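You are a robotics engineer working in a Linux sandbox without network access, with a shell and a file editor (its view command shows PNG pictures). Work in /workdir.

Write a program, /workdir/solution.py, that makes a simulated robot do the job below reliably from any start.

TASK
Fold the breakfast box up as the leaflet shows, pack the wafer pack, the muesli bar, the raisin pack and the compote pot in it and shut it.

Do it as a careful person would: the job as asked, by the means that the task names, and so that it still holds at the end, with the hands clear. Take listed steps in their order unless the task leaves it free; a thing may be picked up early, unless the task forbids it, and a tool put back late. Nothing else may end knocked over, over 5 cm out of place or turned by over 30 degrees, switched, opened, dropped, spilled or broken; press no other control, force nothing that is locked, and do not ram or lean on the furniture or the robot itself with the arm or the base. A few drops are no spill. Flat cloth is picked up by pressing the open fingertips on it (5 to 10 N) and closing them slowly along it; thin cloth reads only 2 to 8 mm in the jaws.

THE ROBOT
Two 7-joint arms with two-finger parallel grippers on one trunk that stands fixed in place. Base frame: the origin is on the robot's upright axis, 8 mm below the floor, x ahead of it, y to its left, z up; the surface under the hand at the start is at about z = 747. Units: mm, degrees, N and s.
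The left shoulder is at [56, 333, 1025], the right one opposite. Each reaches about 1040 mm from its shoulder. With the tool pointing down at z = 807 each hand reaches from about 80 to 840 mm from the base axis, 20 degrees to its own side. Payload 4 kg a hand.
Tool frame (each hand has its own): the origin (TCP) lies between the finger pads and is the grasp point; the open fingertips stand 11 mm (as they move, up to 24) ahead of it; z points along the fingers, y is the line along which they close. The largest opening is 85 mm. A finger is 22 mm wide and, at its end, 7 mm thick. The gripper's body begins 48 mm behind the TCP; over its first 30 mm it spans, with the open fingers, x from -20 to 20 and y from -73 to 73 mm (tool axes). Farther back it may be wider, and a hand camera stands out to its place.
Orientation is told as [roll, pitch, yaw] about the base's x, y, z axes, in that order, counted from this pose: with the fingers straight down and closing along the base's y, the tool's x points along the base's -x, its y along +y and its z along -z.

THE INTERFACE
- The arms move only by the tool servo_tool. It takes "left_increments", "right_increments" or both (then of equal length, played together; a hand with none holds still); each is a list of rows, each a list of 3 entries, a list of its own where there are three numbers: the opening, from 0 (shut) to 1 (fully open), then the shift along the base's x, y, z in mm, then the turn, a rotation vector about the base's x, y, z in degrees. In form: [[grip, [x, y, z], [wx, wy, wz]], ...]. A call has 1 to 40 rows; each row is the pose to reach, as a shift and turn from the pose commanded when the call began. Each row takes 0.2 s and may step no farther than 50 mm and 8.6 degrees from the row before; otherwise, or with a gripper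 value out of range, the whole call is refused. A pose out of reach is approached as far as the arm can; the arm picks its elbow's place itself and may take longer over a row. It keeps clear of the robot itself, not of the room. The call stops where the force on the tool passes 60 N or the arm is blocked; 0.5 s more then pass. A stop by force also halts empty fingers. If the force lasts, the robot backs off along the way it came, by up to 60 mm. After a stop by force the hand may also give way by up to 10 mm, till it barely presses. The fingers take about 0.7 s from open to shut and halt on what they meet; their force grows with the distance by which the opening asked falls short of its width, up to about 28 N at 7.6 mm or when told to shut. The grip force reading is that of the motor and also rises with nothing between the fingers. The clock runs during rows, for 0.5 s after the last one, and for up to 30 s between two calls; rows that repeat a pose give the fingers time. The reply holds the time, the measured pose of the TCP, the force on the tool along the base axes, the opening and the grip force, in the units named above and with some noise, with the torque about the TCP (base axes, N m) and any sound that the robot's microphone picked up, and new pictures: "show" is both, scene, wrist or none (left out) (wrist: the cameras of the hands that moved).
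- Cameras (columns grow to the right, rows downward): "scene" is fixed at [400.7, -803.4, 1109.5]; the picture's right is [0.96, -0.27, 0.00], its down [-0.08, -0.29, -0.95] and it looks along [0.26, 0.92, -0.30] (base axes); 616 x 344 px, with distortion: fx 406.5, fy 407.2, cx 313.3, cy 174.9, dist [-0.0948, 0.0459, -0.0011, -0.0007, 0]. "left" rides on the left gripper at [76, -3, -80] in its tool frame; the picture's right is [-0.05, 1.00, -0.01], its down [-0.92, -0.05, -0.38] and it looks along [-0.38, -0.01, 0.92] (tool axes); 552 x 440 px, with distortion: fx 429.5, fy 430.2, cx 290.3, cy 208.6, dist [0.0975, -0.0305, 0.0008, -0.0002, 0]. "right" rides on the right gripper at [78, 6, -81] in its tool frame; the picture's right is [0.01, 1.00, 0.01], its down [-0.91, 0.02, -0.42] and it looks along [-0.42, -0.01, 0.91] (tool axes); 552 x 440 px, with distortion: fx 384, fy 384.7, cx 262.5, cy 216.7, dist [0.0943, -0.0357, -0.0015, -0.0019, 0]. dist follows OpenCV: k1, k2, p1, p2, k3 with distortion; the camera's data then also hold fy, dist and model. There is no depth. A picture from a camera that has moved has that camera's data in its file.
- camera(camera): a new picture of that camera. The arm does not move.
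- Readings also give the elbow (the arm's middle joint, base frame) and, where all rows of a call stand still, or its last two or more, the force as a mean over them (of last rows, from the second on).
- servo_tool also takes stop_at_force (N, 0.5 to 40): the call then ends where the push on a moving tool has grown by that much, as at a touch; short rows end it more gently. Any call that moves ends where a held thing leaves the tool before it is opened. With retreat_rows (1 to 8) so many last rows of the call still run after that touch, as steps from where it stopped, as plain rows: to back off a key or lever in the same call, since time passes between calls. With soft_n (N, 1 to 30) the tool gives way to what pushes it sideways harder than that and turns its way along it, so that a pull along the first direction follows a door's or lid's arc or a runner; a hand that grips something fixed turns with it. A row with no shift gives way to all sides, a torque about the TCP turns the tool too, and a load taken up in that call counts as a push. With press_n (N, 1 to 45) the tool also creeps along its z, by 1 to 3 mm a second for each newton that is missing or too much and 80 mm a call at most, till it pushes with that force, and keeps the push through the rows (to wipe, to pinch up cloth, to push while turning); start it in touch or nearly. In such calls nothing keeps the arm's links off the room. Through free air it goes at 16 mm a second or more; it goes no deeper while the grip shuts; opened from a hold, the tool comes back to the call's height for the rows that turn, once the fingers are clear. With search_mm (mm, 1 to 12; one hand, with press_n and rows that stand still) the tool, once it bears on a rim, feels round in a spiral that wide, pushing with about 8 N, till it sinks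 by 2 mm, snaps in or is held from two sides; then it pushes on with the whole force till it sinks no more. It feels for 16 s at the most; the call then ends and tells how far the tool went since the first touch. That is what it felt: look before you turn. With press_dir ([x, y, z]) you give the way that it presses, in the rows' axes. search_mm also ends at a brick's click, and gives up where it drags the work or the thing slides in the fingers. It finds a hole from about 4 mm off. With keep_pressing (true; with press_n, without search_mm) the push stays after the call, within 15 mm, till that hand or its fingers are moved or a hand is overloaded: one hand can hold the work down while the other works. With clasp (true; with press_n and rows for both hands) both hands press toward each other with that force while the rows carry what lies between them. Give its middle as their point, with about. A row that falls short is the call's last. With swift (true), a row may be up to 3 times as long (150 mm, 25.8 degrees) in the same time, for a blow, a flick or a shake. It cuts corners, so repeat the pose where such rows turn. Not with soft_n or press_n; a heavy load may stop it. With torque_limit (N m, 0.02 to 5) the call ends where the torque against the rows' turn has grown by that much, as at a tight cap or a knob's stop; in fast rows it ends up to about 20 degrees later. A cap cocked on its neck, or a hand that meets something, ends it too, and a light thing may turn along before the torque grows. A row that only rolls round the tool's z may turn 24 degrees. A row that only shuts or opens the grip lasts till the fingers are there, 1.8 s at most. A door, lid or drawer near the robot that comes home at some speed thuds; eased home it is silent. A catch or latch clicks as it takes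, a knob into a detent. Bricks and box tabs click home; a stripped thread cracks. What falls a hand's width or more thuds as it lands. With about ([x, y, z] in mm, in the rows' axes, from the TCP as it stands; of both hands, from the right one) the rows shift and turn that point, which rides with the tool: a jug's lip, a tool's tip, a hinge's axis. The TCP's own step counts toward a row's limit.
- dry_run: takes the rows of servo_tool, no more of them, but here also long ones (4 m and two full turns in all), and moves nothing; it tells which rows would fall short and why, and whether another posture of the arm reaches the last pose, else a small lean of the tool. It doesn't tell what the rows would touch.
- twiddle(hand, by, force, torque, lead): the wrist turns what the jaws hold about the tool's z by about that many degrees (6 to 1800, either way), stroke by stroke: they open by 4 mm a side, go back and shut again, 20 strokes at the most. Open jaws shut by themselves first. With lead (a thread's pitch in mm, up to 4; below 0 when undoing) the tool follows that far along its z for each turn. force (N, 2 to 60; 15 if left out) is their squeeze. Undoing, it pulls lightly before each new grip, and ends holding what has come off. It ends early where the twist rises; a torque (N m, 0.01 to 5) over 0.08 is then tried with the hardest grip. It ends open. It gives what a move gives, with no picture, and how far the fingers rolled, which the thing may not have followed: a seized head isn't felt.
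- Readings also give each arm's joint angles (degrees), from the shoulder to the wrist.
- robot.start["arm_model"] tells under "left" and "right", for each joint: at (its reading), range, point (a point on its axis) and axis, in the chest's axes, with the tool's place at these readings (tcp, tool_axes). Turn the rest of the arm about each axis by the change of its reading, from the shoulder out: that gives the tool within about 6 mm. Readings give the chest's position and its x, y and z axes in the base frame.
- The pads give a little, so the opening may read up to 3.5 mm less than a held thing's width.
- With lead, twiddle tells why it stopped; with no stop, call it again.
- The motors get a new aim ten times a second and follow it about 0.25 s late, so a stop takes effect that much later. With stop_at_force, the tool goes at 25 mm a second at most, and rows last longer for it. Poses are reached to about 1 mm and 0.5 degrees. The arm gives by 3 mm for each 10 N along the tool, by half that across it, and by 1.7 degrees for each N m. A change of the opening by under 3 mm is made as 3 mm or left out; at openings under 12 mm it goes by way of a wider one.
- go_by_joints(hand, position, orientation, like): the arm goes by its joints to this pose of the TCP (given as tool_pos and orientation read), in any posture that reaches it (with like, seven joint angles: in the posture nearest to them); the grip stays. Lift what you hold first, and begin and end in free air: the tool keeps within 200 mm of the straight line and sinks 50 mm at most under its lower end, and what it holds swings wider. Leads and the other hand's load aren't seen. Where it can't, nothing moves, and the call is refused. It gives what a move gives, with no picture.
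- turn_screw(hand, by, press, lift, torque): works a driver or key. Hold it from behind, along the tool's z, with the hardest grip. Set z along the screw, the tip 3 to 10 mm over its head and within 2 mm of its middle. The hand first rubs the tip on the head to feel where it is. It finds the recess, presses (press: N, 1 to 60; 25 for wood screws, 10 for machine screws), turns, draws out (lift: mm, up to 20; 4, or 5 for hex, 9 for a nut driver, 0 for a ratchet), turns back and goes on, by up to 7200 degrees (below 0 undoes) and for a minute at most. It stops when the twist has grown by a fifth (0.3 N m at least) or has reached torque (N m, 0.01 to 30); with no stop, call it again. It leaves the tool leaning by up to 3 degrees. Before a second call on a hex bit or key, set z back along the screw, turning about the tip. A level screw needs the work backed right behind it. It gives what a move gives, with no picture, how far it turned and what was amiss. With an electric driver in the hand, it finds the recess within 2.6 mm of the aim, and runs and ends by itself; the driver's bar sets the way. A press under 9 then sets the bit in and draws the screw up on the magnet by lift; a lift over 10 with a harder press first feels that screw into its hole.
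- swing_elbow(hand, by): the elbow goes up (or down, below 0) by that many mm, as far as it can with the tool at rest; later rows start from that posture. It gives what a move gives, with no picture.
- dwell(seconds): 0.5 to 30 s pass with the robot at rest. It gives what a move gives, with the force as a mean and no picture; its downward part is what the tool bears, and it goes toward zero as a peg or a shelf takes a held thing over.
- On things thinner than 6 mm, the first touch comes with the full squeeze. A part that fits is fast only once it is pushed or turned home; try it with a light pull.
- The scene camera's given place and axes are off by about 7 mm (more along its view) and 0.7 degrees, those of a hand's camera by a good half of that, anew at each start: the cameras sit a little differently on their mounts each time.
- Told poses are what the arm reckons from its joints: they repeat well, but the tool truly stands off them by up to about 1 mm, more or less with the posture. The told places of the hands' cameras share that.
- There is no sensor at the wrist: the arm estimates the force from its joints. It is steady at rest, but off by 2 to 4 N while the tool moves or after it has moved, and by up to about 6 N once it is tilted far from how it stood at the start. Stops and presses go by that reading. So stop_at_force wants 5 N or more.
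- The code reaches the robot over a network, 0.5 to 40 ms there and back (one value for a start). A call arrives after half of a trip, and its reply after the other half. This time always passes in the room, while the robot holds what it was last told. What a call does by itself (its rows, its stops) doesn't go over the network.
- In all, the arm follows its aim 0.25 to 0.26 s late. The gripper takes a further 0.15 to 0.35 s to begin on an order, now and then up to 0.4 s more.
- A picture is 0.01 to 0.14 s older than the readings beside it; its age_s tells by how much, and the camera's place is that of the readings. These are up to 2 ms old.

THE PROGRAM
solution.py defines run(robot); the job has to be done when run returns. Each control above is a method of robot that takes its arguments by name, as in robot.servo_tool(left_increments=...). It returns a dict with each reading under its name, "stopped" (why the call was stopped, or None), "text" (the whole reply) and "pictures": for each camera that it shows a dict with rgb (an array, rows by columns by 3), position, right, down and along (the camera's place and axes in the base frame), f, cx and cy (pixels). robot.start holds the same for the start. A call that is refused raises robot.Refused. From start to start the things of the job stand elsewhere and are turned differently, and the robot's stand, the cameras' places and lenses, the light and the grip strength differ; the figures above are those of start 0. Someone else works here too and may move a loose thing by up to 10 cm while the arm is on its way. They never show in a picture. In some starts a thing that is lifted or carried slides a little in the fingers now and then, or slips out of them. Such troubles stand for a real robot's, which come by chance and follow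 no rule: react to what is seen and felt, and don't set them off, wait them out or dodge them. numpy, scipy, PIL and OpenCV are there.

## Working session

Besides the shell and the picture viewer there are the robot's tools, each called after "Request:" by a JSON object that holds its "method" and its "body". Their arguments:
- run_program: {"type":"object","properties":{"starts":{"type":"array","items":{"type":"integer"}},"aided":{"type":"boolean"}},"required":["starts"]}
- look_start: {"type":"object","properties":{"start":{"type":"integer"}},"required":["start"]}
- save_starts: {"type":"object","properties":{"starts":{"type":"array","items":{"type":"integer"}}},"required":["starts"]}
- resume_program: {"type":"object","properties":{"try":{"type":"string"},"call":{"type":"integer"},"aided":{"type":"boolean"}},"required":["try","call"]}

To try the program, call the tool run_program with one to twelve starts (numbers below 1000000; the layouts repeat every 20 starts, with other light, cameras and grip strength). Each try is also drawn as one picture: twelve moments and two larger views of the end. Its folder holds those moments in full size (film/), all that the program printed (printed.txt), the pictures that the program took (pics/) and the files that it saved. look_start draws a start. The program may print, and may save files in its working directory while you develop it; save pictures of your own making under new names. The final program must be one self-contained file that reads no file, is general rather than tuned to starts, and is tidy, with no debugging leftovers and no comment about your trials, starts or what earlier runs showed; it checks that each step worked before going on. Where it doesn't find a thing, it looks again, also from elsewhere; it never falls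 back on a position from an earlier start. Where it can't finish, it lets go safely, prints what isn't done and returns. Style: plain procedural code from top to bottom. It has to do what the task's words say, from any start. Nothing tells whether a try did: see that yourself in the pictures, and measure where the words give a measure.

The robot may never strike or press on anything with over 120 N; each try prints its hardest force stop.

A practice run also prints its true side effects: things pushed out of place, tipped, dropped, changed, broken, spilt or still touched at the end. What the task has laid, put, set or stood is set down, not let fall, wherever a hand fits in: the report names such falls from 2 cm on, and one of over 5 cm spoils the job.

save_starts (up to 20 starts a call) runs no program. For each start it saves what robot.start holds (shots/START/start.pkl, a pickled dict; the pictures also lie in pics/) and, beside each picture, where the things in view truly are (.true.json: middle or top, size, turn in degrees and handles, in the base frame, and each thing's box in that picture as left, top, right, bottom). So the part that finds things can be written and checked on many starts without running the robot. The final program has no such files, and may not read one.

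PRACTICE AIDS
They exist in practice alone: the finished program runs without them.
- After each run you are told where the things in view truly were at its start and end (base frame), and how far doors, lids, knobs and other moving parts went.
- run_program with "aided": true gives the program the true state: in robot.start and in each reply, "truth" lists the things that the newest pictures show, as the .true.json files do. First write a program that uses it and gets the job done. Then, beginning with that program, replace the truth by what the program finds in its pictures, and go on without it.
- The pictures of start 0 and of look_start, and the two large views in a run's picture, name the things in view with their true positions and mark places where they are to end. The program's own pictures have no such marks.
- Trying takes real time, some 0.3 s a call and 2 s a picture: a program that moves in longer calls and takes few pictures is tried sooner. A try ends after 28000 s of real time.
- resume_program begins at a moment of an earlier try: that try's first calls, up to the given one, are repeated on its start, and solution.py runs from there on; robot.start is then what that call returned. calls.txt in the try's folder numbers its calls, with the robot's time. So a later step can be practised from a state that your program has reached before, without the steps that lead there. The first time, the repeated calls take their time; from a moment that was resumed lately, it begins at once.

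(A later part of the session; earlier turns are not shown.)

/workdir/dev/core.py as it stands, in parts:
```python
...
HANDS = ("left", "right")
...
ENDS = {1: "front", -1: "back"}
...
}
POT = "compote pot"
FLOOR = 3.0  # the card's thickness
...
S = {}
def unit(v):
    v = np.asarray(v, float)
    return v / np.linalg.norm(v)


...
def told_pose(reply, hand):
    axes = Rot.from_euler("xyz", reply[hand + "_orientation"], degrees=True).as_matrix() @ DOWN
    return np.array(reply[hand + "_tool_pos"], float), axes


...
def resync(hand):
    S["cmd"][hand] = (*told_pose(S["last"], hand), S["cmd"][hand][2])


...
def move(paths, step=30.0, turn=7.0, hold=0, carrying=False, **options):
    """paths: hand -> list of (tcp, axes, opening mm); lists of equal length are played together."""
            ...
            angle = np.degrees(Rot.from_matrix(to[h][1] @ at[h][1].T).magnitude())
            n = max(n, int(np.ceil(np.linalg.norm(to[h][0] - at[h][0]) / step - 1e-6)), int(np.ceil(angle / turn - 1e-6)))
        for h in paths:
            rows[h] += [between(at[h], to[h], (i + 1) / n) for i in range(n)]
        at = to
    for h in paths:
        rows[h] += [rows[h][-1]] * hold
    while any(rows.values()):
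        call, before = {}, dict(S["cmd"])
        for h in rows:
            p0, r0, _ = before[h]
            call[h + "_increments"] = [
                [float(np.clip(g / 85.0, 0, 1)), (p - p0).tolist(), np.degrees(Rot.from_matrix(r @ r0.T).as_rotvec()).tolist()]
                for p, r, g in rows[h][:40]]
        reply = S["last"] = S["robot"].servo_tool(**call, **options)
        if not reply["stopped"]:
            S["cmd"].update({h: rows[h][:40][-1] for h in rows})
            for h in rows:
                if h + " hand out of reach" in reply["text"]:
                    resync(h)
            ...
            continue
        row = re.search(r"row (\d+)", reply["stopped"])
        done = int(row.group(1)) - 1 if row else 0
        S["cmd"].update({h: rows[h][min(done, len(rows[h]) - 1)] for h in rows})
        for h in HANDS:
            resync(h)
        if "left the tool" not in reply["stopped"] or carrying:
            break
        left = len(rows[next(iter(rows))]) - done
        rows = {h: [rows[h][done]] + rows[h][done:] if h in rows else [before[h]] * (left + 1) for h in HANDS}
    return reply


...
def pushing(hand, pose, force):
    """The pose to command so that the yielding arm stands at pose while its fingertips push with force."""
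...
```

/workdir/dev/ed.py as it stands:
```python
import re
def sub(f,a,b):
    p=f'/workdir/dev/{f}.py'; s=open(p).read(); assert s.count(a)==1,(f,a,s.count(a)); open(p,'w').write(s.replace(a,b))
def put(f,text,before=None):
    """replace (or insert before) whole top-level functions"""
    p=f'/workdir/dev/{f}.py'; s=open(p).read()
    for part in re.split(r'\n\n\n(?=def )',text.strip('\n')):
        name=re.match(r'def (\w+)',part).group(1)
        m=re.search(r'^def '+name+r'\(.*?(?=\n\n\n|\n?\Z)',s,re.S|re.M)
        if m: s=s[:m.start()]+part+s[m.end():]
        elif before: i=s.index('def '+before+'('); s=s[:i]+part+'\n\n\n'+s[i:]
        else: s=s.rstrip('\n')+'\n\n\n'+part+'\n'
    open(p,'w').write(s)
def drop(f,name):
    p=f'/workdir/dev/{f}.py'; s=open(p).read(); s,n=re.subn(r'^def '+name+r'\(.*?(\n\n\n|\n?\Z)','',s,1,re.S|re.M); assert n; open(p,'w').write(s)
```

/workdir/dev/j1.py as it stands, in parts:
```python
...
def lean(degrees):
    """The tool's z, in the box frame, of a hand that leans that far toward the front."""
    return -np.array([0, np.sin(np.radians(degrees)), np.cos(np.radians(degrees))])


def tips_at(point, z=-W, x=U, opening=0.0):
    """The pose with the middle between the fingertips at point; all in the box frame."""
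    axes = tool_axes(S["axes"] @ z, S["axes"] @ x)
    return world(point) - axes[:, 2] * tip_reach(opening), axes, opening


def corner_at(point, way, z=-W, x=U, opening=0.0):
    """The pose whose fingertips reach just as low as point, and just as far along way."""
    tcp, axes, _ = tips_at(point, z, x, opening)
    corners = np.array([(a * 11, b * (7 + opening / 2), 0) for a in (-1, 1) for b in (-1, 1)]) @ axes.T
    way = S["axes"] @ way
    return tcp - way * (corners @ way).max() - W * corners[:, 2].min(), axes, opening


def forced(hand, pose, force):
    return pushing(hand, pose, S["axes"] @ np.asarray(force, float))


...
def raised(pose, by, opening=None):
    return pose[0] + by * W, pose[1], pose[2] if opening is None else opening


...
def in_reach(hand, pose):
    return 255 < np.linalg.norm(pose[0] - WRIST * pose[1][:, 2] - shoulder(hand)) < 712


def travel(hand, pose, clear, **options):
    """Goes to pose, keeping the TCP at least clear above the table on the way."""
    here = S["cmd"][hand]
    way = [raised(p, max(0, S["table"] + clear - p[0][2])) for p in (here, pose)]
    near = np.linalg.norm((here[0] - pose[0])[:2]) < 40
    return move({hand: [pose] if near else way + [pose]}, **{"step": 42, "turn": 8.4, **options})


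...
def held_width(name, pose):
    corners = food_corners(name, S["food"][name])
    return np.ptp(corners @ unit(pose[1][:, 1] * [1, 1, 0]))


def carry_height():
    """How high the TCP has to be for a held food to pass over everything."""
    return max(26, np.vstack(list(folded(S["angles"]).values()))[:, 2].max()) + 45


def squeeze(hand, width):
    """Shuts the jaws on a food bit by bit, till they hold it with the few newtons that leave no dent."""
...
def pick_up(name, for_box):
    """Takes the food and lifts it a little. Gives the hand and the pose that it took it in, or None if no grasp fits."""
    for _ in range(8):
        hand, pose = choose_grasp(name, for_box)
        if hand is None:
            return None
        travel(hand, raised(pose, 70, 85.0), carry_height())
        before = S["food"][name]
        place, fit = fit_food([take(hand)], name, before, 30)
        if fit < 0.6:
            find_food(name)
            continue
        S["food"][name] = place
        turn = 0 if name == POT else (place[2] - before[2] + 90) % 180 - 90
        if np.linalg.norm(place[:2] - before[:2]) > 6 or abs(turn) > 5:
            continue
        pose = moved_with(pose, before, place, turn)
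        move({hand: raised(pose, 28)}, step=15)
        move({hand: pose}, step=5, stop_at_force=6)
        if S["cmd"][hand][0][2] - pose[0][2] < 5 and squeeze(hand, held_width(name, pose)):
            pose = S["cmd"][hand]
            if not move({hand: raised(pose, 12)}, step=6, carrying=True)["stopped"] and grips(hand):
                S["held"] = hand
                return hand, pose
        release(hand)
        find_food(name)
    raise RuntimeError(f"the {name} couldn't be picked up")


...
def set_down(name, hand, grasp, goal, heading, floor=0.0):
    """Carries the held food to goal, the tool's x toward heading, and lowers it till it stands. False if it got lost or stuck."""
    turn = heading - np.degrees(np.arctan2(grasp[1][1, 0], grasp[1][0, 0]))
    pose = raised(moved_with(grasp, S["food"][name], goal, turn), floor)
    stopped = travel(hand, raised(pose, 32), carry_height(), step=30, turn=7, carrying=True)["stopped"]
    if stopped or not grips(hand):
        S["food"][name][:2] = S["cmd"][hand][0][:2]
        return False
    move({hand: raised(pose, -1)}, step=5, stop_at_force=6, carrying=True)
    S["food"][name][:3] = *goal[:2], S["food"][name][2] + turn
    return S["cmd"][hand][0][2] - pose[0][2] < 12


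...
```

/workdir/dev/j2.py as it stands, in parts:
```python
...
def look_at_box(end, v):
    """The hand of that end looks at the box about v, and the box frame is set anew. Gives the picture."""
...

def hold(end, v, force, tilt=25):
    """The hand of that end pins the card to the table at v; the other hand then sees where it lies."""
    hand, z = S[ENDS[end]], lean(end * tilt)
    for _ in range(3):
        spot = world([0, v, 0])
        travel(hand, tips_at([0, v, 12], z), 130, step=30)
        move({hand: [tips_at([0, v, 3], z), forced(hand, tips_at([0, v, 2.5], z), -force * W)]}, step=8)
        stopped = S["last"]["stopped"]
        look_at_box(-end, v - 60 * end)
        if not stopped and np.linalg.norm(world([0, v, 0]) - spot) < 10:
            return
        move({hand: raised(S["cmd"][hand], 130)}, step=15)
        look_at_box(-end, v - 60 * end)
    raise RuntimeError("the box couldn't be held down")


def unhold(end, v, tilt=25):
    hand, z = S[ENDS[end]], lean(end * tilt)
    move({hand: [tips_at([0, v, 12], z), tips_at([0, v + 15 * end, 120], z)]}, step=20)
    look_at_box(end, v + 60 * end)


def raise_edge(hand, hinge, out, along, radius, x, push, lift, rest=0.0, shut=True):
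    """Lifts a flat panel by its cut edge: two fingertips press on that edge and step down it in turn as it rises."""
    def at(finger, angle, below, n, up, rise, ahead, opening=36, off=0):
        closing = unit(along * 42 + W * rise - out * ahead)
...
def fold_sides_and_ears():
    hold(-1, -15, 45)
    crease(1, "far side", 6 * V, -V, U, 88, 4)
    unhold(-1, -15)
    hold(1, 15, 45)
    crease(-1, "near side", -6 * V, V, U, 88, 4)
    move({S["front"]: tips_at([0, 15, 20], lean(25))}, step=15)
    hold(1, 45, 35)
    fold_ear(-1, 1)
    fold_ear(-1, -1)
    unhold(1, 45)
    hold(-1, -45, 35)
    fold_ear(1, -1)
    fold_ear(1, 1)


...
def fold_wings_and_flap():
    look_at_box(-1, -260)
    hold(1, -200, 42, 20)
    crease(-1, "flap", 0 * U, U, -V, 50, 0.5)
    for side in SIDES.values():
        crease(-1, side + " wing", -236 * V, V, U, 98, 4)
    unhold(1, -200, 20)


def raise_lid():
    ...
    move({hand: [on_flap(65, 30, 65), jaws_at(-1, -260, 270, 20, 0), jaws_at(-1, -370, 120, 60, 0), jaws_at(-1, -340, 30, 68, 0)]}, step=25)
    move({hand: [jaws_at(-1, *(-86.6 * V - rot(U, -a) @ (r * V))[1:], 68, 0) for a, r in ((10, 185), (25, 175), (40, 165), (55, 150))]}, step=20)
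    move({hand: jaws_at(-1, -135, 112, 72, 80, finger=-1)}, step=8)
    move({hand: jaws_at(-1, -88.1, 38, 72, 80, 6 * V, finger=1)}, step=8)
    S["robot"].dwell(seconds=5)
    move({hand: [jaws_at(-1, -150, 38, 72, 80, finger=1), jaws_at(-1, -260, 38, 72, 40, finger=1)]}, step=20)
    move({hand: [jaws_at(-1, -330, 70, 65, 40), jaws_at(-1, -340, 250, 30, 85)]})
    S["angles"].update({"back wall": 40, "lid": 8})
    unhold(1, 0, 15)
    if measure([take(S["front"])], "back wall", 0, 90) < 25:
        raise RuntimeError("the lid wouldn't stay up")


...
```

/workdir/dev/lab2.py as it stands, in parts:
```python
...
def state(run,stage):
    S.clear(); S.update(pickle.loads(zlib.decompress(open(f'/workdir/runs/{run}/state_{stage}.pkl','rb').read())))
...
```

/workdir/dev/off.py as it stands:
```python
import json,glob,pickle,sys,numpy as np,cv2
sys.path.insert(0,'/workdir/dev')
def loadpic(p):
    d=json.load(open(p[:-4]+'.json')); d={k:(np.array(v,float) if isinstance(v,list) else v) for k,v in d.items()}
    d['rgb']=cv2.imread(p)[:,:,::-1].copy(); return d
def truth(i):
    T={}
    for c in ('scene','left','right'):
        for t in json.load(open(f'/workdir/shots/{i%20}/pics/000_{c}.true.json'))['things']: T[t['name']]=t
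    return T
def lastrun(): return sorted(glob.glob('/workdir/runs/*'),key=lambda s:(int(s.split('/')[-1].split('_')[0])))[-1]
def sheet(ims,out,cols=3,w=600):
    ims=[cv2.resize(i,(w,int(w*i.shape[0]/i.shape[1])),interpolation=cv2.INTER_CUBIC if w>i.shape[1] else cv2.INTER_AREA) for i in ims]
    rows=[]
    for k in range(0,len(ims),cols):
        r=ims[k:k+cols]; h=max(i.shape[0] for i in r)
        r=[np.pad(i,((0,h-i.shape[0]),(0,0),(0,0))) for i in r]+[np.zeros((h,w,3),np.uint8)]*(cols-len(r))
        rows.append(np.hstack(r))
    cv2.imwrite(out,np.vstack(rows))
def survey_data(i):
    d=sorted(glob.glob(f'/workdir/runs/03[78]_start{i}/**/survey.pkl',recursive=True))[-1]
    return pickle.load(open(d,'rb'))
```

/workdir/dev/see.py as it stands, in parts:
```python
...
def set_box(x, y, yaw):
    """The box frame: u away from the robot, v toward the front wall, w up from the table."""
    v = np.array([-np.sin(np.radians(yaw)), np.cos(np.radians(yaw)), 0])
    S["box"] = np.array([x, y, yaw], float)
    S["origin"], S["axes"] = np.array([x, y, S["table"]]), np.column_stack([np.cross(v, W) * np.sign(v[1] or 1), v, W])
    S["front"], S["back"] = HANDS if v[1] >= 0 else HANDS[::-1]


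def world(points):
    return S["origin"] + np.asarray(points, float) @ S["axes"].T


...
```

```bash
cd /workdir && cat > tmp/e.py <<'EOF'
import sys; sys.path.insert(0,'dev')
from ed import *
sub('core','''        left = len(rows[next(iter(rows))]) - done
        rows = {h: [rows[h][done]] + rows[h][done:] if h in rows else [before[h]] * (left + 1) for h in HANDS}
''','''        rows = {h: rows[h][done:][:1] + rows[h][done:] for h in rows}
''')
sub('core','''        call, before = {}, dict(S["cmd"])
        for h in rows:
            p0, r0, _ = before[h]
''','''        call = {}
        for h in rows:
            p0, r0, _ = S["cmd"][h]
''')
sub('core','POT = "compote pot"','POT, WAFERS = "compote pot", "wafer pack"')
put('j1','''def squeeze(hand, name, width):
    """Shuts the jaws on a food bit by bit, till they just hold it. They open in between, as they make no smaller change than 3 mm."""
    tcp, axes, _ = S["cmd"][hand]
    step, enough = (0.3, 0.9) if name == WAFERS else (0.6, 2.2)
    for opening in np.arange(width + 1.8, width - 5, -step):
        move({hand: (tcp, axes, opening + 4.5)}, hold=1)
        move({hand: (tcp, axes, opening)}, hold=2)
        if grip_force(hand) > enough:
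            return True
    return False


def grip_force(hand):
    return np.mean([S["robot"].dwell(seconds=0.5)[hand + "_grip_force"] for _ in range(4)])


def grips(hand):
    return grip_force(hand) > 0.5
''','pick_up')
sub('j1','squeeze(hand, held_width(name, pose))','squeeze(hand, name, held_width(name, pose))')
put('j2','''def hold(end, v, force, tilt=25):
    """The hand of that end pins the card to the table at v; the other hand then sees where it lies."""
    hand, z = S[ENDS[end]], lean(end * tilt)
    for _ in range(3):
        spot = world([0, v, 0])
        travel(hand, tips_at([0, v, 12], z), 130, step=30)
        stopped = move({hand: [tips_at([0, v, 3], z), forced(hand, tips_at([0, v, 2.5], z), -force * W)]}, step=8)["stopped"]
        move({hand: S["cmd"][hand]}, hold=3, press_n=force, press_dir=[0, 0, -1], keep_pressing=True)
        look_at_box(-end, v - 60 * end)
        if not stopped and np.linalg.norm(world([0, v, 0]) - spot) < 10:
            return
        lift_off(hand, 130)
        look_at_box(-end, v - 60 * end)
    raise RuntimeError("the box couldn't be held down")


def lift_off(hand, by):
    resync(hand)
    move({hand: [raised(S["cmd"][hand], 8), raised(S["cmd"][hand], by)]}, step=20)


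def unhold(end, v):
    lift_off(S[ENDS[end]], 120)
    look_at_box(end, v + 60 * end)
''','unhold')
sub('j2','hold(-1, -15, 45)\n    crease','hold(-1, -15, 42)\n    crease')
sub('j2','hold(1, 15, 45)','hold(1, 15, 42)')
sub('j2','move({S["front"]: tips_at([0, 15, 20], lean(25))}, step=15)','lift_off(S["front"], 18)')
sub('j2','unhold(1, -200, 20)','unhold(1, -200)')
sub('j2','unhold(1, 0, 15)','unhold(1, 0)')
EOF
python3 tmp/e.py && ./M -x && sed -n '/^def move/,/^def jump/p' dev/core.py
```

```text
def move(paths, step=30.0, turn=7.0, hold=0, carrying=False, **options):
    """paths: hand -> list of (tcp, axes, opening mm); lists of equal length are played together."""
    paths = {h: (p if isinstance(p, list) else [p]) for h, p in paths.items()}
    rows = {h: [] for h in paths}
    at = {h: S["cmd"][h] for h in paths}
    for k in range(max(len(p) for p in paths.values())):
        to = {h: p[min(k, len(p) - 1)] for h, p in paths.items()}
        n = 1
        for h in paths:
            angle = np.degrees(Rot.from_matrix(to[h][1] @ at[h][1].T).magnitude())
            n = max(n, int(np.ceil(np.linalg.norm(to[h][0] - at[h][0]) / step - 1e-6)), int(np.ceil(angle / turn - 1e-6)))
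        for h in paths:
            rows[h] += [between(at[h], to[h], (i + 1) / n) for i in range(n)]
        at = to
    for h in paths:
        rows[h] += [rows[h][-1]] * hold
    while any(rows.values()):
        call = {}
        for h in rows:
            p0, r0, _ = S["cmd"][h]
            call[h + "_increments"] = [
                [float(np.clip(g / 85.0, 0, 1)), (p - p0).tolist(), np.degrees(Rot.from_matrix(r @ r0.T).as_rotvec()).tolist()]
                for p, r, g in rows[h][:40]]
        reply = S["last"] = S["robot"].servo_tool(**call, **options)
        if not reply["stopped"]:
            S["cmd"].update({h: rows[h][:40][-1] for h in rows})
            for h in rows:
                if h + " hand out of reach" in reply["text"]:
                    resync(h)
            rows = {h: rows[h][40:] for h in rows}
            continue
        row = re.search(r"row (\d+)", reply["stopped"])
        done = int(row.group(1)) - 1 if row else 0
        S["cmd"].update({h: rows[h][min(done, len(rows[h]) - 1)] for h in rows})
        for h in HANDS:
            resync(h)
        if "left the tool" not in reply["stopped"] or carrying:
            break
        rows = {h: rows[h][done:][:1] + rows[h][done:] for h in rows}
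    return reply


def jump(hand, pose, like=None):
```

Request:
{"method": "run_program", "body": {"starts": [11,16,15], "aided": true}}

```text
start 11: the program ran to its end; ended at 394 s after 250 calls; force stops 1, the hardest at 62 N; side effects: bb box is still touched; picture: runs/045_start11/film.png
truly, at the start (base frame, mm): breakfast box middle [405.0, -5.0, 742.0], turned 174.0 degrees; wafer pack middle [370.0, 458.0, 752.0], turned -25.0 degrees; breakfast box inside top [405.0, -6.0, 743.0], turned 174.0 degrees; muesli bar middle [555.0, 366.0, 750.0], turned 61.0 degrees; raisin pack middle [431.0, -482.0, 750.0], turned 74.0 degrees; compote pot middle [517.0, -421.0, 753.0], turned 38.0 degrees; breakfast box left lid wing middle [494.0, -239.0, 742.0], turned to 0.0 degrees (shut 90.0, open 0.0); breakfast box left back ear middle [516.0, -129.0, 742.0], turned to 0.0 degrees (shut 90.0, open 0.0); breakfast box inner wall middle [422.0, 167.0, 742.0], turned to -0.0 degrees (shut 90.0, open 0.0); breakfast box wall top middle [419.0, 138.0, 742.0], turned to -0.0 degrees (shut 90.0, open 0.0); breakfast box left front ear middle [539.0, 95.0, 742.0], turned to -0.0 degrees (shut 90.0, open 0.0); breakfast box front wall middle [416.0, 108.0, 742.0], turned to -0.0 degrees (shut 90.0, open 0.0); breakfast box lid middle [383.0, -225.0, 742.0], turned to 0.0 degrees (shut 90.0, open 0.0); breakfast box back wall middle [394.0, -117.0, 742.0], turned to -0.0 degrees (shut 90.0, open 0.0); breakfast box left side middle [527.0, -17.0, 742.0], turned to 0.0 degrees (shut 90.0, open 0.0); breakfast box lid flap middle [372.0, -328.0, 742.0], turned to 0.0 degrees (shut 90.0, open 0.0)
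truly, at the end (base frame, mm): breakfast box middle [476.0, 90.0, 742.0], turned 179.0 degrees; wafer pack middle [366.0, 485.0, 752.0], turned 0.0 degrees; breakfast box inside top [476.0, 89.0, 743.0], turned 179.0 degrees; muesli bar middle [640.0, 396.0, 750.0], turned 0.0 degrees; raisin pack middle [431.0, -482.0, 750.0], turned 74.0 degrees; compote pot middle [517.0, -421.0, 753.0], turned 38.0 degrees; breakfast box front wall middle [477.0, 204.0, 742.0], turned to 0.0 degrees (shut 90.0, open 0.0); breakfast box right side middle [353.0, 92.0, 742.0], turned to 0.0 degrees (shut 90.0, open 0.0); breakfast box wall top middle [478.0, 233.0, 742.0], turned to 0.0 degrees (shut 90.0, open 0.0); breakfast box right front ear middle [354.0, 204.0, 742.0], turned to 0.0 degrees (shut 90.0, open 0.0); breakfast box left side middle [575.0, 89.0, 768.0], turned to 85.1 degrees (shut 90.0, open 0.0); breakfast box inner wall middle [478.0, 263.0, 742.0], turned to 0.0 degrees (shut 90.0, open 0.0); breakfast box back wall middle [474.0, -23.0, 742.0], turned to 0.0 degrees (shut 90.0, open 0.0); breakfast box left front ear middle [584.0, 200.0, 768.0], turned to -15.2 degrees (shut 90.0, open 0.0); breakfast box right back ear middle [351.0, -21.0, 742.0], turned to 0.0 degrees (shut 90.0, open 0.0); breakfast box left back ear middle [581.0, -23.0, 768.0], turned to -15.2 degrees (shut 90.0, open 0.0)
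truly, parts that move: breakfast box left lid wing turns from 90 (shut) to 0 (open) degrees: 0 at the start, 0 to 0.2 on the way, 0.2 at the end; breakfast box left back ear turns from 90 (shut) to 0 (open) degrees: 0 at the start, -38.9 to 0 on the way, -15.2 at the end; breakfast box inner wall turns from 90 (shut) to 0 (open) degrees: -0 at the start, -0 to -0 on the way, 0 at the end; breakfast box wall top turns from 90 (shut) to 0 (open) degrees: -0 at the start, -0 to -0 on the way, 0 at the end; breakfast box left front ear turns from 90 (shut) to 0 (open) degrees: -0 at the start, -38.9 to -0 on the way, -15.2 at the end; breakfast box front wall turns from 90 (shut) to 0 (open) degrees: -0 at the start, -0 to -0 on the way, 0 at the end; breakfast box lid turns from 90 (shut) to 0 (open) degrees: 0 at the start, 0 to 0 on the way, -0 at the end; breakfast box back wall turns from 90 (shut) to 0 (open) degrees: -0 at the start, -0 to -0 on the way, 0 at the end

start 16: the program ran to its end; ended at 454 s after 303 calls; force stops 1, the hardest at 64 N; side effects: bb box is still touched; picture: runs/045_start16/film.png
truly, at the start (base frame, mm): breakfast box middle [491.0, -156.0, 737.0], turned 28.0 degrees; wafer pack middle [521.0, 221.0, 747.0], turned 79.0 degrees; breakfast box inside top [490.0, -155.0, 739.0], turned 28.0 degrees; muesli bar middle [444.0, 237.0, 745.0], turned 83.0 degrees; raisin pack middle [497.0, -434.0, 746.0], turned -145.0 degrees; compote pot middle [344.0, -370.0, 748.0], turned 0.0 degrees; breakfast box right lid wing middle [487.0, 95.0, 737.0], turned to 0.0 degrees (shut 90.0, open 0.0); breakfast box right back ear middle [548.0, 0.0, 737.0], turned to 0.0 degrees (shut 90.0, open 0.0); breakfast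 box left front ear middle [434.0, -313.0, 737.0], turned to -0.0 degrees (shut 90.0, open 0.0); breakfast box lid middle [388.0, 40.0, 737.0], turned to -0.0 degrees (shut 90.0, open 0.0); breakfast box front wall middle [543.0, -257.0, 737.0], turned to -0.0 degrees (shut 90.0, open 0.0); breakfast box wall top middle [557.0, -283.0, 737.0], turned to -0.0 degrees (shut 90.0, open 0.0); breakfast box left side middle [382.0, -213.0, 737.0], turned to 0.0 degrees (shut 90.0, open 0.0); breakfast box inner wall middle [571.0, -309.0, 737.0], turned to -0.0 degrees (shut 90.0, open 0.0); breakfast box lid flap middle [341.0, 132.0, 737.0], turned to 0.0 degrees (shut 90.0, open 0.0); breakfast box back wall middle [438.0, -56.0, 737.0], turned to -0.0 degrees (shut 90.0, open 0.0)
truly, at the end (base frame, mm): breakfast box middle [501.0, -91.0, 737.0], turned 1.0 degrees; wafer pack middle [677.0, 347.0, 747.0], turned 0.0 degrees; breakfast box inside top [501.0, -90.0, 739.0], turned 1.0 degrees; muesli bar middle [443.0, 446.0, 745.0], turned 0.0 degrees; raisin pack middle [497.0, -486.0, 746.0], turned 180.0 degrees; compote pot middle [344.0, -370.0, 748.0], turned 0.0 degrees; breakfast box front wall middle [502.0, -205.0, 737.0], turned to 0.0 degrees (shut 90.0, open 0.0); breakfast box left side middle [378.0, -93.0, 737.0], turned to 0.3 degrees (shut 90.0, open 0.0); breakfast box wall top middle [502.0, -234.0, 737.0], turned to -0.0 degrees (shut 90.0, open 0.0); breakfast box right side middle [600.0, -90.0, 764.0], turned to 83.4 degrees (shut 90.0, open 0.0); breakfast box left front ear middle [379.0, -205.0, 737.0], turned to 0.0 degrees (shut 90.0, open 0.0); breakfast box back wall middle [500.0, 22.0, 737.0], turned to 0.0 degrees (shut 90.0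, open 0.0); breakfast box inner wall middle [502.0, -264.0, 737.0], turned to -0.0 degrees (shut 90.0, open 0.0); breakfast box right front ear middle [607.0, -202.0, 763.0], turned to -11.2 degrees (shut 90.0, open 0.0); breakfast box left back ear middle [377.0, 20.0, 737.0], turned to 0.0 degrees (shut 90.0, open 0.0); breakfast box right back ear middle [605.0, 22.0, 763.0], turned to -11.2 degrees (shut 90.0, open 0.0)
truly, parts that move: breakfast box right lid wing turns from 90 (shut) to 0 (open) degrees: 0 at the start, 0 to 0.1 on the way, 0.1 at the end; breakfast box right back ear turns from 90 (shut) to 0 (open) degrees: 0 at the start, -27.9 to 0.1 on the way, -11.2 at the end; breakfast box left front ear turns from 90 (shut) to 0 (open) degrees: -0 at the start, -0 to -0 on the way, 0 at the end; breakfast box lid turns from 90 (shut) to 0 (open) degrees: -0 at the start, -0 to -0 on the way, -0 at the end; breakfast box front wall turns from 90 (shut) to 0 (open) degrees: -0 at the start, -0 to -0 on the way, 0 at the end; breakfast box wall top turns from 90 (shut) to 0 (open) degrees: -0 at the start, -0 to -0 on the way, -0 at the end; breakfast box left side turns from 90 (shut) to 0 (open) degrees: 0 at the start, 0 to 1.2 on the way, 0.3 at the end; breakfast box inner wall turns from 90 (shut) to 0 (open) degrees: -0 at the start, -0 to -0 on the way, -0 at the end

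start 15: the program ran to its end; ended at 390 s after 281 calls; force stops 0; side effects: none; picture: runs/045_start15/film.png
truly, at the start (base frame, mm): breakfast box middle [673.0, 116.0, 732.0], turned 130.0 degrees; wafer pack middle [554.0, 357.0, 742.0], turned 101.0 degrees; breakfast box inside top [672.0, 115.0, 734.0], turned 130.0 degrees; muesli bar middle [666.0, 335.0, 741.0], turned -139.0 degrees; raisin pack middle [744.0, -443.0, 741.0], turned 76.0 degrees; compote pot middle [489.0, -300.0, 744.0], turned -87.0 degrees; breakfast box right back ear middle [508.0, 139.0, 732.0], turned to 0.0 degrees (shut 90.0, open 0.0); breakfast box right side middle [594.0, 211.0, 732.0], turned to 0.0 degrees (shut 90.0, open 0.0); breakfast box left lid wing middle [572.0, -114.0, 732.0], turned to 0.0 degrees (shut 90.0, open 0.0); breakfast box lid flap middle [423.0, -91.0, 732.0], turned to 0.0 degrees (shut 90.0, open 0.0); breakfast box right lid wing middle [428.0, 59.0, 732.0], turned to 0.0 degrees (shut 90.0, open 0.0); breakfast box lid middle [503.0, -25.0, 732.0], turned to 0.0 degrees (shut 90.0, open 0.0); breakfast box right front ear middle [681.0, 282.0, 732.0], turned to -0.0 degrees (shut 90.0, open 0.0); breakfast box back wall middle [586.0, 44.0, 732.0], turned to -0.0 degrees (shut 90.0, open 0.0); breakfast box left back ear middle [665.0, -51.0, 732.0], turned to 0.0 degrees (shut 90.0, open 0.0); breakfast box front wall middle [760.0, 188.0, 732.0], turned to -0.0 degrees (shut 90.0, open 0.0)
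truly, at the end (base frame, mm): breakfast box middle [577.0, 98.0, 732.0], turned 174.0 degrees; wafer pack middle [560.0, 487.0, 742.0], turned 180.0 degrees; breakfast box inside top [577.0, 96.0, 734.0], turned 174.0 degrees; muesli bar middle [677.0, 486.0, 741.0], turned 180.0 degrees; raisin pack middle [744.0, -443.0, 741.0], turned 76.0 degrees; compote pot middle [448.0, -435.0, 744.0], turned -87.0 degrees; breakfast box lid middle [553.0, -122.0, 732.0], turned to -0.0 degrees (shut 90.0, open 0.0); breakfast box front wall middle [590.0, 210.0, 732.0], turned to 0.0 degrees (shut 90.0, open 0.0); breakfast box back wall middle [565.0, -15.0, 732.0], turned to -0.0 degrees (shut 90.0, open 0.0); breakfast box wall top middle [593.0, 240.0, 732.0], turned to -0.0 degrees (shut 90.0, open 0.0); breakfast box right side middle [455.0, 111.0, 732.0], turned to 0.1 degrees (shut 90.0, open 0.0); breakfast box right front ear middle [467.0, 223.0, 732.0], turned to 0.0 degrees (shut 90.0, open 0.0); breakfast box right lid wing middle [441.0, -113.0, 732.0], turned to 0.1 degrees (shut 90.0, open 0.0); breakfast box lid flap middle [542.0, -225.0, 732.0], turned to 0.2 degrees (shut 90.0, open 0.0); breakfast box left lid wing middle [665.0, -138.0, 732.0], turned to 0.1 degrees (shut 90.0, open 0.0); breakfast box inner wall middle [596.0, 269.0, 732.0], turned to -0.0 degrees (shut 90.0, open 0.0)
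truly, parts that move: breakfast box right back ear turns from 90 (shut) to 0 (open) degrees: 0 at the start, 0 to 0 on the way, 0 at the end; breakfast box right side turns from 90 (shut) to 0 (open) degrees: 0 at the start, 0 to 0.1 on the way, 0.1 at the end; breakfast box left lid wing turns from 90 (shut) to 0 (open) degrees: 0 at the start, 0 to 0.1 on the way, 0.1 at the end; breakfast box lid flap turns from 90 (shut) to 0 (open) degrees: 0 at the start, 0 to 0.2 on the way, 0.2 at the end; breakfast box right lid wing turns from 90 (shut) to 0 (open) degrees: 0 at the start, 0 to 0.1 on the way, 0.1 at the end; breakfast box lid turns from 90 (shut) to 0 (open) degrees: 0 at the start, 0 to 0 on the way, -0 at the end; breakfast box right front ear turns from 90 (shut) to 0 (open) degrees: -0 at the start, -0 to -0 on the way, 0 at the end; breakfast box back wall turns from 90 (shut) to 0 (open) degrees: -0 at the start, -0 to -0 on the way, -0 at the end
```

```bash
cd /workdir && WD=170 ./G '^(XX|==|!|a )' ; tail -22 runs/045_start11/log.txt | cut -c1-150; tail -30 runs/045_start15/log.txt | grep -v '^m look' | cut -c1-200
```

```text
# 045_start11
!! feel_table:3<survey:25 stopped in row 15 (left hand): the force on the tool changed by as much as was asked; the commanded pose now lies on the row's line, as far alon
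!! feel_table:3<survey:25 stopped in row 14 (right hand): the force on the tool changed by as much as was asked; the commanded pose now lies on the row's line, as far alo
== survey c36 t=85
!h squeeze:6<pick_up:19 stopped in row 3 (left hand): the held thing left the tool; the commanded pose is now the measured one
== make_room c152 t=226
== slide_blank c175 t=259
!h crease:13<fold_sides_and_ears:2 stopped in row 12 (left hand): the held thing left the tool; the commanded pose is now the measured one
a crease:17<fold_sides_and_ears:2 c194 far side 86 true 85.5
!! raise_edge:14<crease:12 stopped in row 5 (right hand): the force on the tool passed its limit at 62 N (the readings are from after the stop); the commanded pose is now
a crease:17<fold_sides_and_ears:5 c217 near side -0 true -0.0
a crease:17<fold_sides_and_ears:5 c228 near side 0 true 0.0
a crease:17<fold_sides_and_ears:5 c239 near side 0 true 0.0
a crease:17<fold_sides_and_ears:5 c250 near side 0 true 0.0
XX fold_sides_and_ears RuntimeError("the near side of the box wouldn't stay up")
# 045_start15
!! survey:14 left hand out of reach, approached as far as the arm can: row 10 (row 10: joint 4 at its end (1 is at the shoulder); short by 7.0 mm and 8.0 degrees)
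!! feel_table:3<survey:25 stopped in row 16 (left hand): the force on the tool changed by as much as was asked; the commanded pose now lies on the row's line, as far alon
!! feel_table:3<survey:25 stopped in row 15 (right hand): the force on the tool changed by as much as was asked; the commanded pose now lies on the row's line, as far alo
!! stand_back:1<survey:26 right hand out of reach, approached as far as the arm can: row 5 (row 5: joint 4 at its end (1 is at the shoulder); short by 11.0 mm and 0.0 deg
== survey c36 t=87
!h squeeze:6<pick_up:19 stopped in row 3 (left hand): the held thing left the tool; the commanded pose is now the measured one
== make_room c224 t=320
XX slide_blank RuntimeError("the box couldn't be drawn into reach")
# 045_start16
!! feel_table:3<survey:25 stopped in row 15 (left hand): the force on the tool changed by as much as was asked; the commanded pose now lies on the row's line, as far alon
!! feel_table:3<survey:25 stopped in row 14 (right hand): the force on the tool changed by as much as was asked; the commanded pose now lies on the row's line, as far alo
== survey c36 t=83
== make_room c205 t=289
== slide_blank c228 t=319
!h crease:13<fold_sides_and_ears:2 stopped in row 5 (right hand): the held thing left the tool; the commanded pose is now the measured one
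a crease:17<fold_sides_and_ears:2 c247 far side 84 true 83.6
!! raise_edge:14<crease:12 stopped in row 7 (left hand): the force on the tool passed its limit at 64 N (the readings are from after the stop); the commanded pose is now 
a crease:17<fold_sides_and_ears:5 c270 near side 1 true 0.9
a crease:17<fold_sides_and_ears:5 c281 near side 1 true 1.2
a crease:17<fold_sides_and_ears:5 c292 near side 1 true 1.2
a crease:17<fold_sides_and_ears:5 c303 near side 0 true 0.3
XX fold_sides_and_ears RuntimeError("the near side of the box wouldn't stay up")
m look_at_box:5<crease:17 c225 t=350 r[82.4, -144.8, 271.9] F[0, 0, 0] o85.1 g0
b look_at_box:7<crease:17 c228 q=0.78 box[-0.9, -0.6, 0.3] -0.1
a crease:17<fold_sides_and_ears:5 c228 near side 0 true 0.0
m raise_edge:13<crease:12 c229 t=353 r[-173.2, -3.5, 8.7] F[1, -1, 1] o36.3 g0
m raise_edge:14<crease:12 c230 t=355 r[-154.4, -4.4, 0.5] F[-5, 1, 2] o36.3 g0
m raise_edge:15<crease:12 c231 t=358 r[-151.0, -5.6, 6.9] F[1, 0, 0] o36.3 g0
m raise_edge:20<crease:12 c232 t=360 r[-134.9, -22.4, 35.6] F[1, 1, 0] o0.0 g24
m crease:13<fold_sides_and_ears:5 c233 t=363 r[-68.9, -39.6, 21.2] F[0, 0, -1] o0.0 g23
m crease:16<fold_sides_and_ears:5 c235 t=369 r[-137.0, -39.3, 103.2] F[1, 2, -1] o0.0 g24
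m look_at_box:5<crease:17 c236 t=372 r[82.8, -144.9, 271.3] F[0, 0, 0] o85.1 g0
b look_at_box:7<crease:17 c239 q=0.85 box[-0.3, -0.7, 0.3] -0.1
a crease:17<fold_sides_and_ears:5 c239 near side 0 true 0.0
m raise_edge:13<crease:12 c240 t=375 r[-173.2, -4.2, 8.0] F[1, -1, 0] o35.9 g0
m raise_edge:14<crease:12 c241 t=377 r[-154.4, -3.2, 0.6] F[-6, 0, 3] o35.9 g0
m raise_edge:15<crease:12 c242 t=380 r[-151.6, -5.6, 6.4] F[0, 0, -1] o35.9 g0
m raise_edge:20<crease:12 c243 t=382 r[-134.7, -22.1, 35.2] F[-1, 0, 0] o0.0 g23
m crease:13<fold_sides_and_ears:5 c244 t=385 r[-69.0, -40.2, 20.3] F[-1, 1, 0] o0.0 g23
m crease:16<fold_sides_and_ears:5 c246 t=391 r[-137.6, -39.5, 103.5] F[0, -1, -1] o0.0 g23
m look_at_box:5<crease:17 c247 t=394 r[82.5, -143.9, 272.0] F[-1, -1, 0] o85.1 g0
b look_at_box:7<crease:17 c250 q=0.76 box[0.0, -1.2, 0.3] 0.1
a crease:17<fold_sides_and_ears:5 c250 near side 0 true 0.0
XX fold_sides_and_ears RuntimeError("the near side of the box wouldn't stay up")
m slide_blank:19 c245 t=351 l[-1.2, 45.5, 3.9] F[15, 0, 24] o0.0 g10 r[-4.7, -207.7, 4.0] F[-13, 3, 27] o0.0 g10
m slide_blank:20 c246 t=352 l[-0.0, 44.9, 123.5] F[2, -1, 1] o0.0 g15 r[0.1, -205.1, 123.3] F[0, 0, -2] o0.0 g16
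b look_at_box:7<slide_blank:6 c250 q=0.00 box[8.9, -1.9, -0.3] -1.7
b look_at_box:11<slide_blank:6 c250 q=0.65 box[-0.5, -1.4, -0.3] 0.4
b look_at_box:7<slide_blank:6 c254 q=0.84 box[-0.3, -1.2, -0.3] 0.4
m slide_blank:12 c255 t=357 l[0.0, 44.7, 17.0] F[2, 0, 1] o0.0 g16
m slide_blank:12 c256 t=360 r[-0.2, -205.3, 17.0] F[0, 0, 0] o0.0 g16
m slide_blank:14 c257 t=362 l[-3.4, 45.4, 3.9] F[-1, 0, 27] o0.0 g10 r[-2.1, -208.5, 3.9] F[-1, -1, 26] o0.0 g10
m slide_blank:19 c258 t=364 l[-1.0, 45.7, 3.9] F[14, -1, 25] o0.0 g10 r[-4.3, -206.9, 3.9] F[-14, 1, 26] o0.0 g10
m slide_blank:20 c259 t=366 l[0.2, 44.7, 123.4] F[2, 0, 1] o0.0 g15 r[0.1, -205.4, 124.0] F[-1, 0, 0] o0.0 g16
b look_at_box:7<slide_blank:6 c263 q=0.36 box[1.3, -0.4, -0.3] -0.9
b look_at_box:11<slide_blank:6 c263 q=0.64 box[-1.2, -0.5, -0.3] -0.3
b look_at_box:7<slide_blank:6 c267 q=0.84 box[-0.9, -0.6, -0.3] -0.3
m slide_blank:12 c268 t=370 l[0.1, 44.7, 16.6] F[1, 0, 2] o0.0 g15
m slide_blank:12 c269 t=373 r[-0.2, -205.1, 17.5] F[0, 1, 0] o0.0 g15
m slide_blank:14 c270 t=375 l[-3.6, 45.5, 3.8] F[0, 1, 25] o0.0 g10 r[-2.3, -207.9, 4.0] F[-1, 0, 25] o0.0 g10
m slide_blank:19 c271 t=377 l[-1.7, 45.2, 4.3] F[13, 0, 24] o0.0 g15 r[-3.3, -207.1, 3.7] F[-13, 3, 27] o0.0 g10
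m slide_blank:20 c272 t=379 l[-0.3, 44.4, 123.3] F[2, -2, 0] o0.0 g15 r[-0.3, -205.5, 123.7] F[0, 1, 0] o0.0 g15
b look_at_box:7<slide_blank:6 c276 q=0.64 box[-0.3, -1.2, -0.3] -0.3
m slide_blank:12 c277 t=382 l[0.1, 44.9, 17.0] F[2, -1, 2] o0.0 g15
m slide_blank:12 c278 t=384 r[-1.0, -205.2, 16.3] F[0, 0, 0] o0.0 g16
m slide_blank:14 c279 t=386 l[-3.4, 45.6, 3.7] F[0, 0, 27] o0.0 g10 r[-2.0, -208.0, 3.9] F[0, -1, 26] o0.0 g10
m slide_blank:19 c280 t=388 l[-1.8, 45.7, 3.8] F[15, -1, 24] o0.0 g10 r[-2.6, -207.3, 4.1] F[-11, 0, 26] o0.0 g10
m slide_blank:20 c281 t=390 l[-0.2, 45.1, 123.2] F[2, 0, 1] o0.0 g16 r[0.7, -205.6, 124.2] F[0, 0, -1] o0.0 g16
XX slide_blank RuntimeError("the box couldn't be drawn into reach")
```

```bash
cd /workdir && awk '/== slide_blank/{f=1} f' runs/045_start11/log.txt | head -36 | cut -c1-150; echo; awk '/== make_room/{f=1} f' runs/045_start15/log.txt | head -18 | cut -c1-160; python3 -c "
import sys; sys.path.insert(0,'dev')
from lab2 import *
state('045_start15','make_room'); print(S['goal'],S['box'])"
```

```text
== slide_blank c175 t=259
m hold:5<fold_sides_and_ears:1 c176 t=262 r[-0.3, -16.2, 11.2] F[0, 0, -1] o0.0 g24
m hold:6<fold_sides_and_ears:1 c177 t=264 r[0.0, -15.4, 2.9] F[0, -1, 40] o0.0 g23
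m hold:7<fold_sides_and_ears:1 c178 t=265 r[0.0, -15.3, 2.9] F[0, -1, 42] o0.0 g23
m look_at_box:5<hold:8 c179 t=267 l[20.4, 131.5, 292.5] F[0, -2, -2] o85.1 g0
b look_at_box:7<hold:8 c182 q=1.00 box[1.1, -0.6, 0.3] -0.5
m raise_edge:13<crease:12 c183 t=270 l[172.7, 4.3, 9.8] F[1, -1, 1] o36.6 g0
m raise_edge:14<crease:12 c184 t=272 l[162.8, 4.3, 0.3] F[16, 0, 4] o36.3 g0
m raise_edge:15<crease:12 c185 t=275 l[161.9, 7.2, 4.1] F[13, -2, -1] o36.3 g0
m raise_edge:20<crease:12 c186 t=277 l[140.9, 22.3, 33.8] F[9, -3, -2] o0.0 g19
!h crease:13<fold_sides_and_ears:2 stopped in row 12 (left hand): the held thing left the tool; the commanded pose is now the measured one
m crease:13<fold_sides_and_ears:2 c188 t=281 l[72.2, 39.8, 28.1] F[11, -1, 14] o0.0 g19
m crease:16<fold_sides_and_ears:2 c190 t=288 l[135.5, 39.6, 102.3] F[1, -4, -1] o0.0 g23
m look_at_box:5<crease:17 c191 t=290 l[19.3, 137.0, 291.1] F[1, -1, 0] o84.7 g0
b look_at_box:7<crease:17 c194 q=0.69 Ls=86 Lfe=-15 Lbe=-15 box[1.2, 0.1, 0.3] 0.4
a crease:17<fold_sides_and_ears:2 c194 far side 86 true 85.5
m lift_off:2<unhold:1 c195 t=292 r[-7.2, -22.3, 94.4] F[1, -1, 0] o0.0 g23
m look_at_box:5<unhold:2 c196 t=294 r[76.0, -176.8, 243.2] F[1, -1, -1] o85.1 g0
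b look_at_box:7<unhold:2 c199 q=0.73 box[0.3, -2.1, 0.3] 0.7
m hold:5<fold_sides_and_ears:4 c200 t=298 l[-0.8, 15.1, 9.9] F[1, 0, 2] o0.0 g23
m hold:6<fold_sides_and_ears:4 c201 t=299 l[-0.7, 15.0, 2.7] F[1, -2, 47] o0.0 g24
m hold:7<fold_sides_and_ears:4 c202 t=300 l[-0.7, 15.0, 2.7] F[2, -2, 43] o0.0 g23
m look_at_box:5<hold:8 c203 t=302 r[75.9, -146.8, 244.1] F[-1, -1, 0] o85.1 g0
b look_at_box:7<hold:8 c206 q=0.91 box[0.2, 0.9, 0.3] 0.7
m raise_edge:13<crease:12 c207 t=307 r[-179.6, -6.8, -0.5] F[-4, -2, 36] o38.1 g13
m raise_edge:14<crease:12 c208 t=308 r[-178.7, -6.3, -0.4] F[2, -1, 2] o46.2 g0
!! raise_edge:14<crease:12 stopped in row 5 (right hand): the force on the tool passed its limit at 62 N (the readings are from after the stop); the c
m raise_edge:15<crease:12 c209 t=311 r[-150.3, -6.1, 7.0] F[1, 1, 2] o36.3 g0
m raise_edge:20<crease:12 c210 t=314 r[-134.9, -23.4, 35.8] F[0, 0, 0] o0.0 g21
m crease:13<fold_sides_and_ears:5 c211 t=316 r[-68.3, -40.4, 20.8] F[0, -1, -1] o0.0 g22
m crease:16<fold_sides_and_ears:5 c213 t=323 r[-136.7, -39.6, 103.4] F[1, 0, 0] o0.0 g21
m look_at_box:5<crease:17 c214 t=326 r[82.9, -144.6, 271.7] F[1, 0, -1] o85.1 g0
b look_at_box:7<crease:17 c217 q=0.93 box[0.1, 0.3, 0.3] 0.7
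a crease:17<fold_sides_and_ears:5 c217 near side -0 true -0.0
m raise_edge:13<crease:12 c218 t=330 r[-172.4, -3.9, 8.2] F[0, 0, 0] o36.3 g0
m raise_edge:14<crease:12 c219 t=331 r[-154.6, -3.2, 0.5] F[-6, 0, 4] o36.3 g0

== make_room c224 t=320
m look_at_box:5<slide_blank:6 c225 t=323 r[26.9, -224.6, 288.3] F[0, 0, -1] o85.3 g0
b look_at_box:7<slide_blank:6 c228 q=0.71 box[0.1, -0.9, -0.3] 0.5
m slide_blank:12 c229 t=327 l[-0.2, 44.7, 16.8] F[2, 3, 2] o0.0 g15
m slide_blank:12 c230 t=329 r[0.4, -205.2, 17.2] F[0, 0, 0] o0.0 g16
m slide_blank:14 c231 t=331 l[-2.5, 43.2, 3.6] F[2, -1, 25] o0.0 g11 r[-0.3, -208.7, 3.8] F[1, -3, 26] o0.0 g10
m slide_blank:19 c232 t=337 l[-2.0, 45.8, 4.1] F[12, -1, 24] o0.0 g10 r[-7.5, -209.2, 3.6] F[-11, 6, 29] o0.0 g10
m slide_blank:20 c233 t=339 l[-0.3, 44.8, 123.7] F[2, 0, 0] o0.0 g15 r[-0.0, -205.0, 123.4] F[-1, 0, -2] o0.0 g16
m look_at_box:5<slide_blank:6 c234 t=340 r[26.5, -224.9, 288.7] F[-1, 0, -1] o85.3 g0
b look_at_box:7<slide_blank:6 c237 q=0.06 box[22.7, -1.0, -0.3] -13.7
b look_at_box:11<slide_blank:6 c237 q=0.68 box[-0.3, -0.5, -0.3] -0.1
m look_at_box:5<slide_blank:6 c238 t=342 r[33.9, -170.0, 331.3] F[1, 0, -1] o85.3 g0
b look_at_box:7<slide_blank:6 c241 q=0.77 box[-0.7, -0.8, -0.3] 0.0
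m slide_blank:12 c242 t=344 l[1.0, 45.5, 18.3] F[2, 1, 3] o0.0 g15
m slide_blank:12 c243 t=346 r[0.5, -205.2, 16.7] F[0, 0, 1] o0.0 g16
m slide_blank:14 c244 t=348 l[-3.7, 45.0, 3.7] F[-1, -1, 27] o0.0 g10 r[-1.7, -208.1, 3.9] F[0, -2, 26] o0.0 g10
m slide_blank:19 c245 t=351 l[-1.2, 45.5, 3.9] F[15, 0, 24] o0.0 g10 r[-4.7, -207.7, 4.0] F[-13, 3, 27] o0.0 g10
m slide_blank:20 c246 t=352 l[-0.0, 44.9, 123.5] F[2, -1, 1] o0.0 g15 r[0.1, -205.1, 123.3] F[0, 0, -2] o0.0 g16
[555. 100. 360.] [673.38463673 115.96587735 309.43179035]
```

```bash
cd /workdir && cat > tmp/e.py <<'EOF'
import sys; sys.path.insert(0,'dev')
from ed import *
put('j1','''def true_up(hand):
    """In free air: makes up for what stops and presses have shifted the robot's own aim."""
    aim, (tcp, axes) = S["cmd"][hand], told_pose(S["last"], hand)
    if np.linalg.norm(tcp - aim[0]) > 2 or Rot.from_matrix(axes @ aim[1].T).magnitude() > 0.017:
        resync(hand)
        move({hand: aim})


def travel(hand, pose, clear, **options):
    """Goes to pose, keeping the TCP at least clear above the table on the way. False if it was stopped."""
    here = S["cmd"][hand]
    way = [raised(p, max(0, S["table"] + clear - p[0][2])) for p in (here, pose)]
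    near = np.linalg.norm((here[0] - pose[0])[:2]) < 40
    if move({hand: [pose] if near else way + [pose]}, **{"step": 42, "turn": 8.4, **options})["stopped"]:
        return False
    true_up(hand)
    return True


def slide_blank():
    """Both hands press their fingertips on the blank, as far apart as they can reach, and draw it to the work place."""
    def spot(end, v, w):
        return corner_at([0, v, w], 0 * V, lean(8 * end) + 0.15 * U)

    def spots(w):
        return {S[ENDS[end]]: spot(end, apart[end], w) for end in ENDS}

    for attempt in range(6):
        look_at_box(-1, -130)
        here, miss = S["box"], S["box"] - S["goal"]
        miss[2] = (miss[2] + 180) % 360 - 180
        if np.linalg.norm(miss[:2]) < 10 + 3 * attempt and abs(miss[2]) < 2 + attempt:
            return
        apart = {end: next((v for v in places if in_reach(S[ENDS[end]], spot(end, v, 110))), -80 + 90 * end)
                 for end, places in ((1, (165, 110, 50)), (-1, (-320, -270, -210)))}
        for hand, pose in spots(14).items():
            travel(hand, pose, 120)
        first, ways = spots(2.5), {h: [] for h in HANDS}
        move({h: pushing(h, first[h], -28 * W) for h in HANDS}, step=5)
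        for box in np.linspace(here, here - miss, 9)[1:]:
            set_box(*box)
            for hand, pose in spots(2.5).items():
                ways[hand].append(pushing(hand, pose, 12 * unit(pose[0] - first[hand][0]) - 28 * W))
        move(ways, step=10, turn=3)
        move({h: [spots(4)[h], spots(14)[h], spots(110)[h]] for h in HANDS})
    raise RuntimeError("the box couldn't be drawn into reach")
''','travel')
sub('j1','''    stopped = travel(hand, raised(pose, 32), carry_height(), step=30, turn=7, carrying=True)["stopped"]
    if stopped or not grips(hand):''','''    if not (travel(hand, raised(pose, 32), carry_height(), step=30, turn=7, carrying=True) and grips(hand)):''')
put('j2','''def hold(end, v, force, tilt=25):
    """The hand of that end pins the card to the table at v; the other hand then sees where it lies."""
    hand, z = S[ENDS[end]], lean(end * tilt)
    for _ in range(3):
        spot, above = world([0, v, 0]), tips_at([0, v, 12], z)
        travel(hand, above, 130, step=30)
        pressed = forced(hand, tips_at([0, v, 2.5], z), -force * W)
        S["pinning"] = hand, pressed, above
        stopped = move({hand: [tips_at([0, v, 3], z), pressed]}, step=8)["stopped"]
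        move({hand: S["cmd"][hand]}, hold=3, press_n=force, press_dir=[0, 0, -1], keep_pressing=True)
        look_at_box(-end, v - 60 * end)
        if not stopped and np.linalg.norm(world([0, v, 0]) - spot) < 10:
            return
        lift_off(120)
        look_at_box(-end, v - 60 * end)
    raise RuntimeError("the box couldn't be held down")


def lift_off(by):
    hand, pressed, above = S.pop("pinning")
    S["cmd"][hand] = pressed
    move({hand: raised(above, 8)}, step=15)
    true_up(hand)
    move({hand: raised(above, by)})


def unhold(end, v):
    lift_off(110)
    look_at_box(end, v + 60 * end)
''','unhold')
sub('j2','lift_off(S["front"], 18)','lift_off(8)')
EOF
python3 tmp/e.py && ./M -x -r 045_start11 slide_blank
```

```text
try 045_start11 call 175
```

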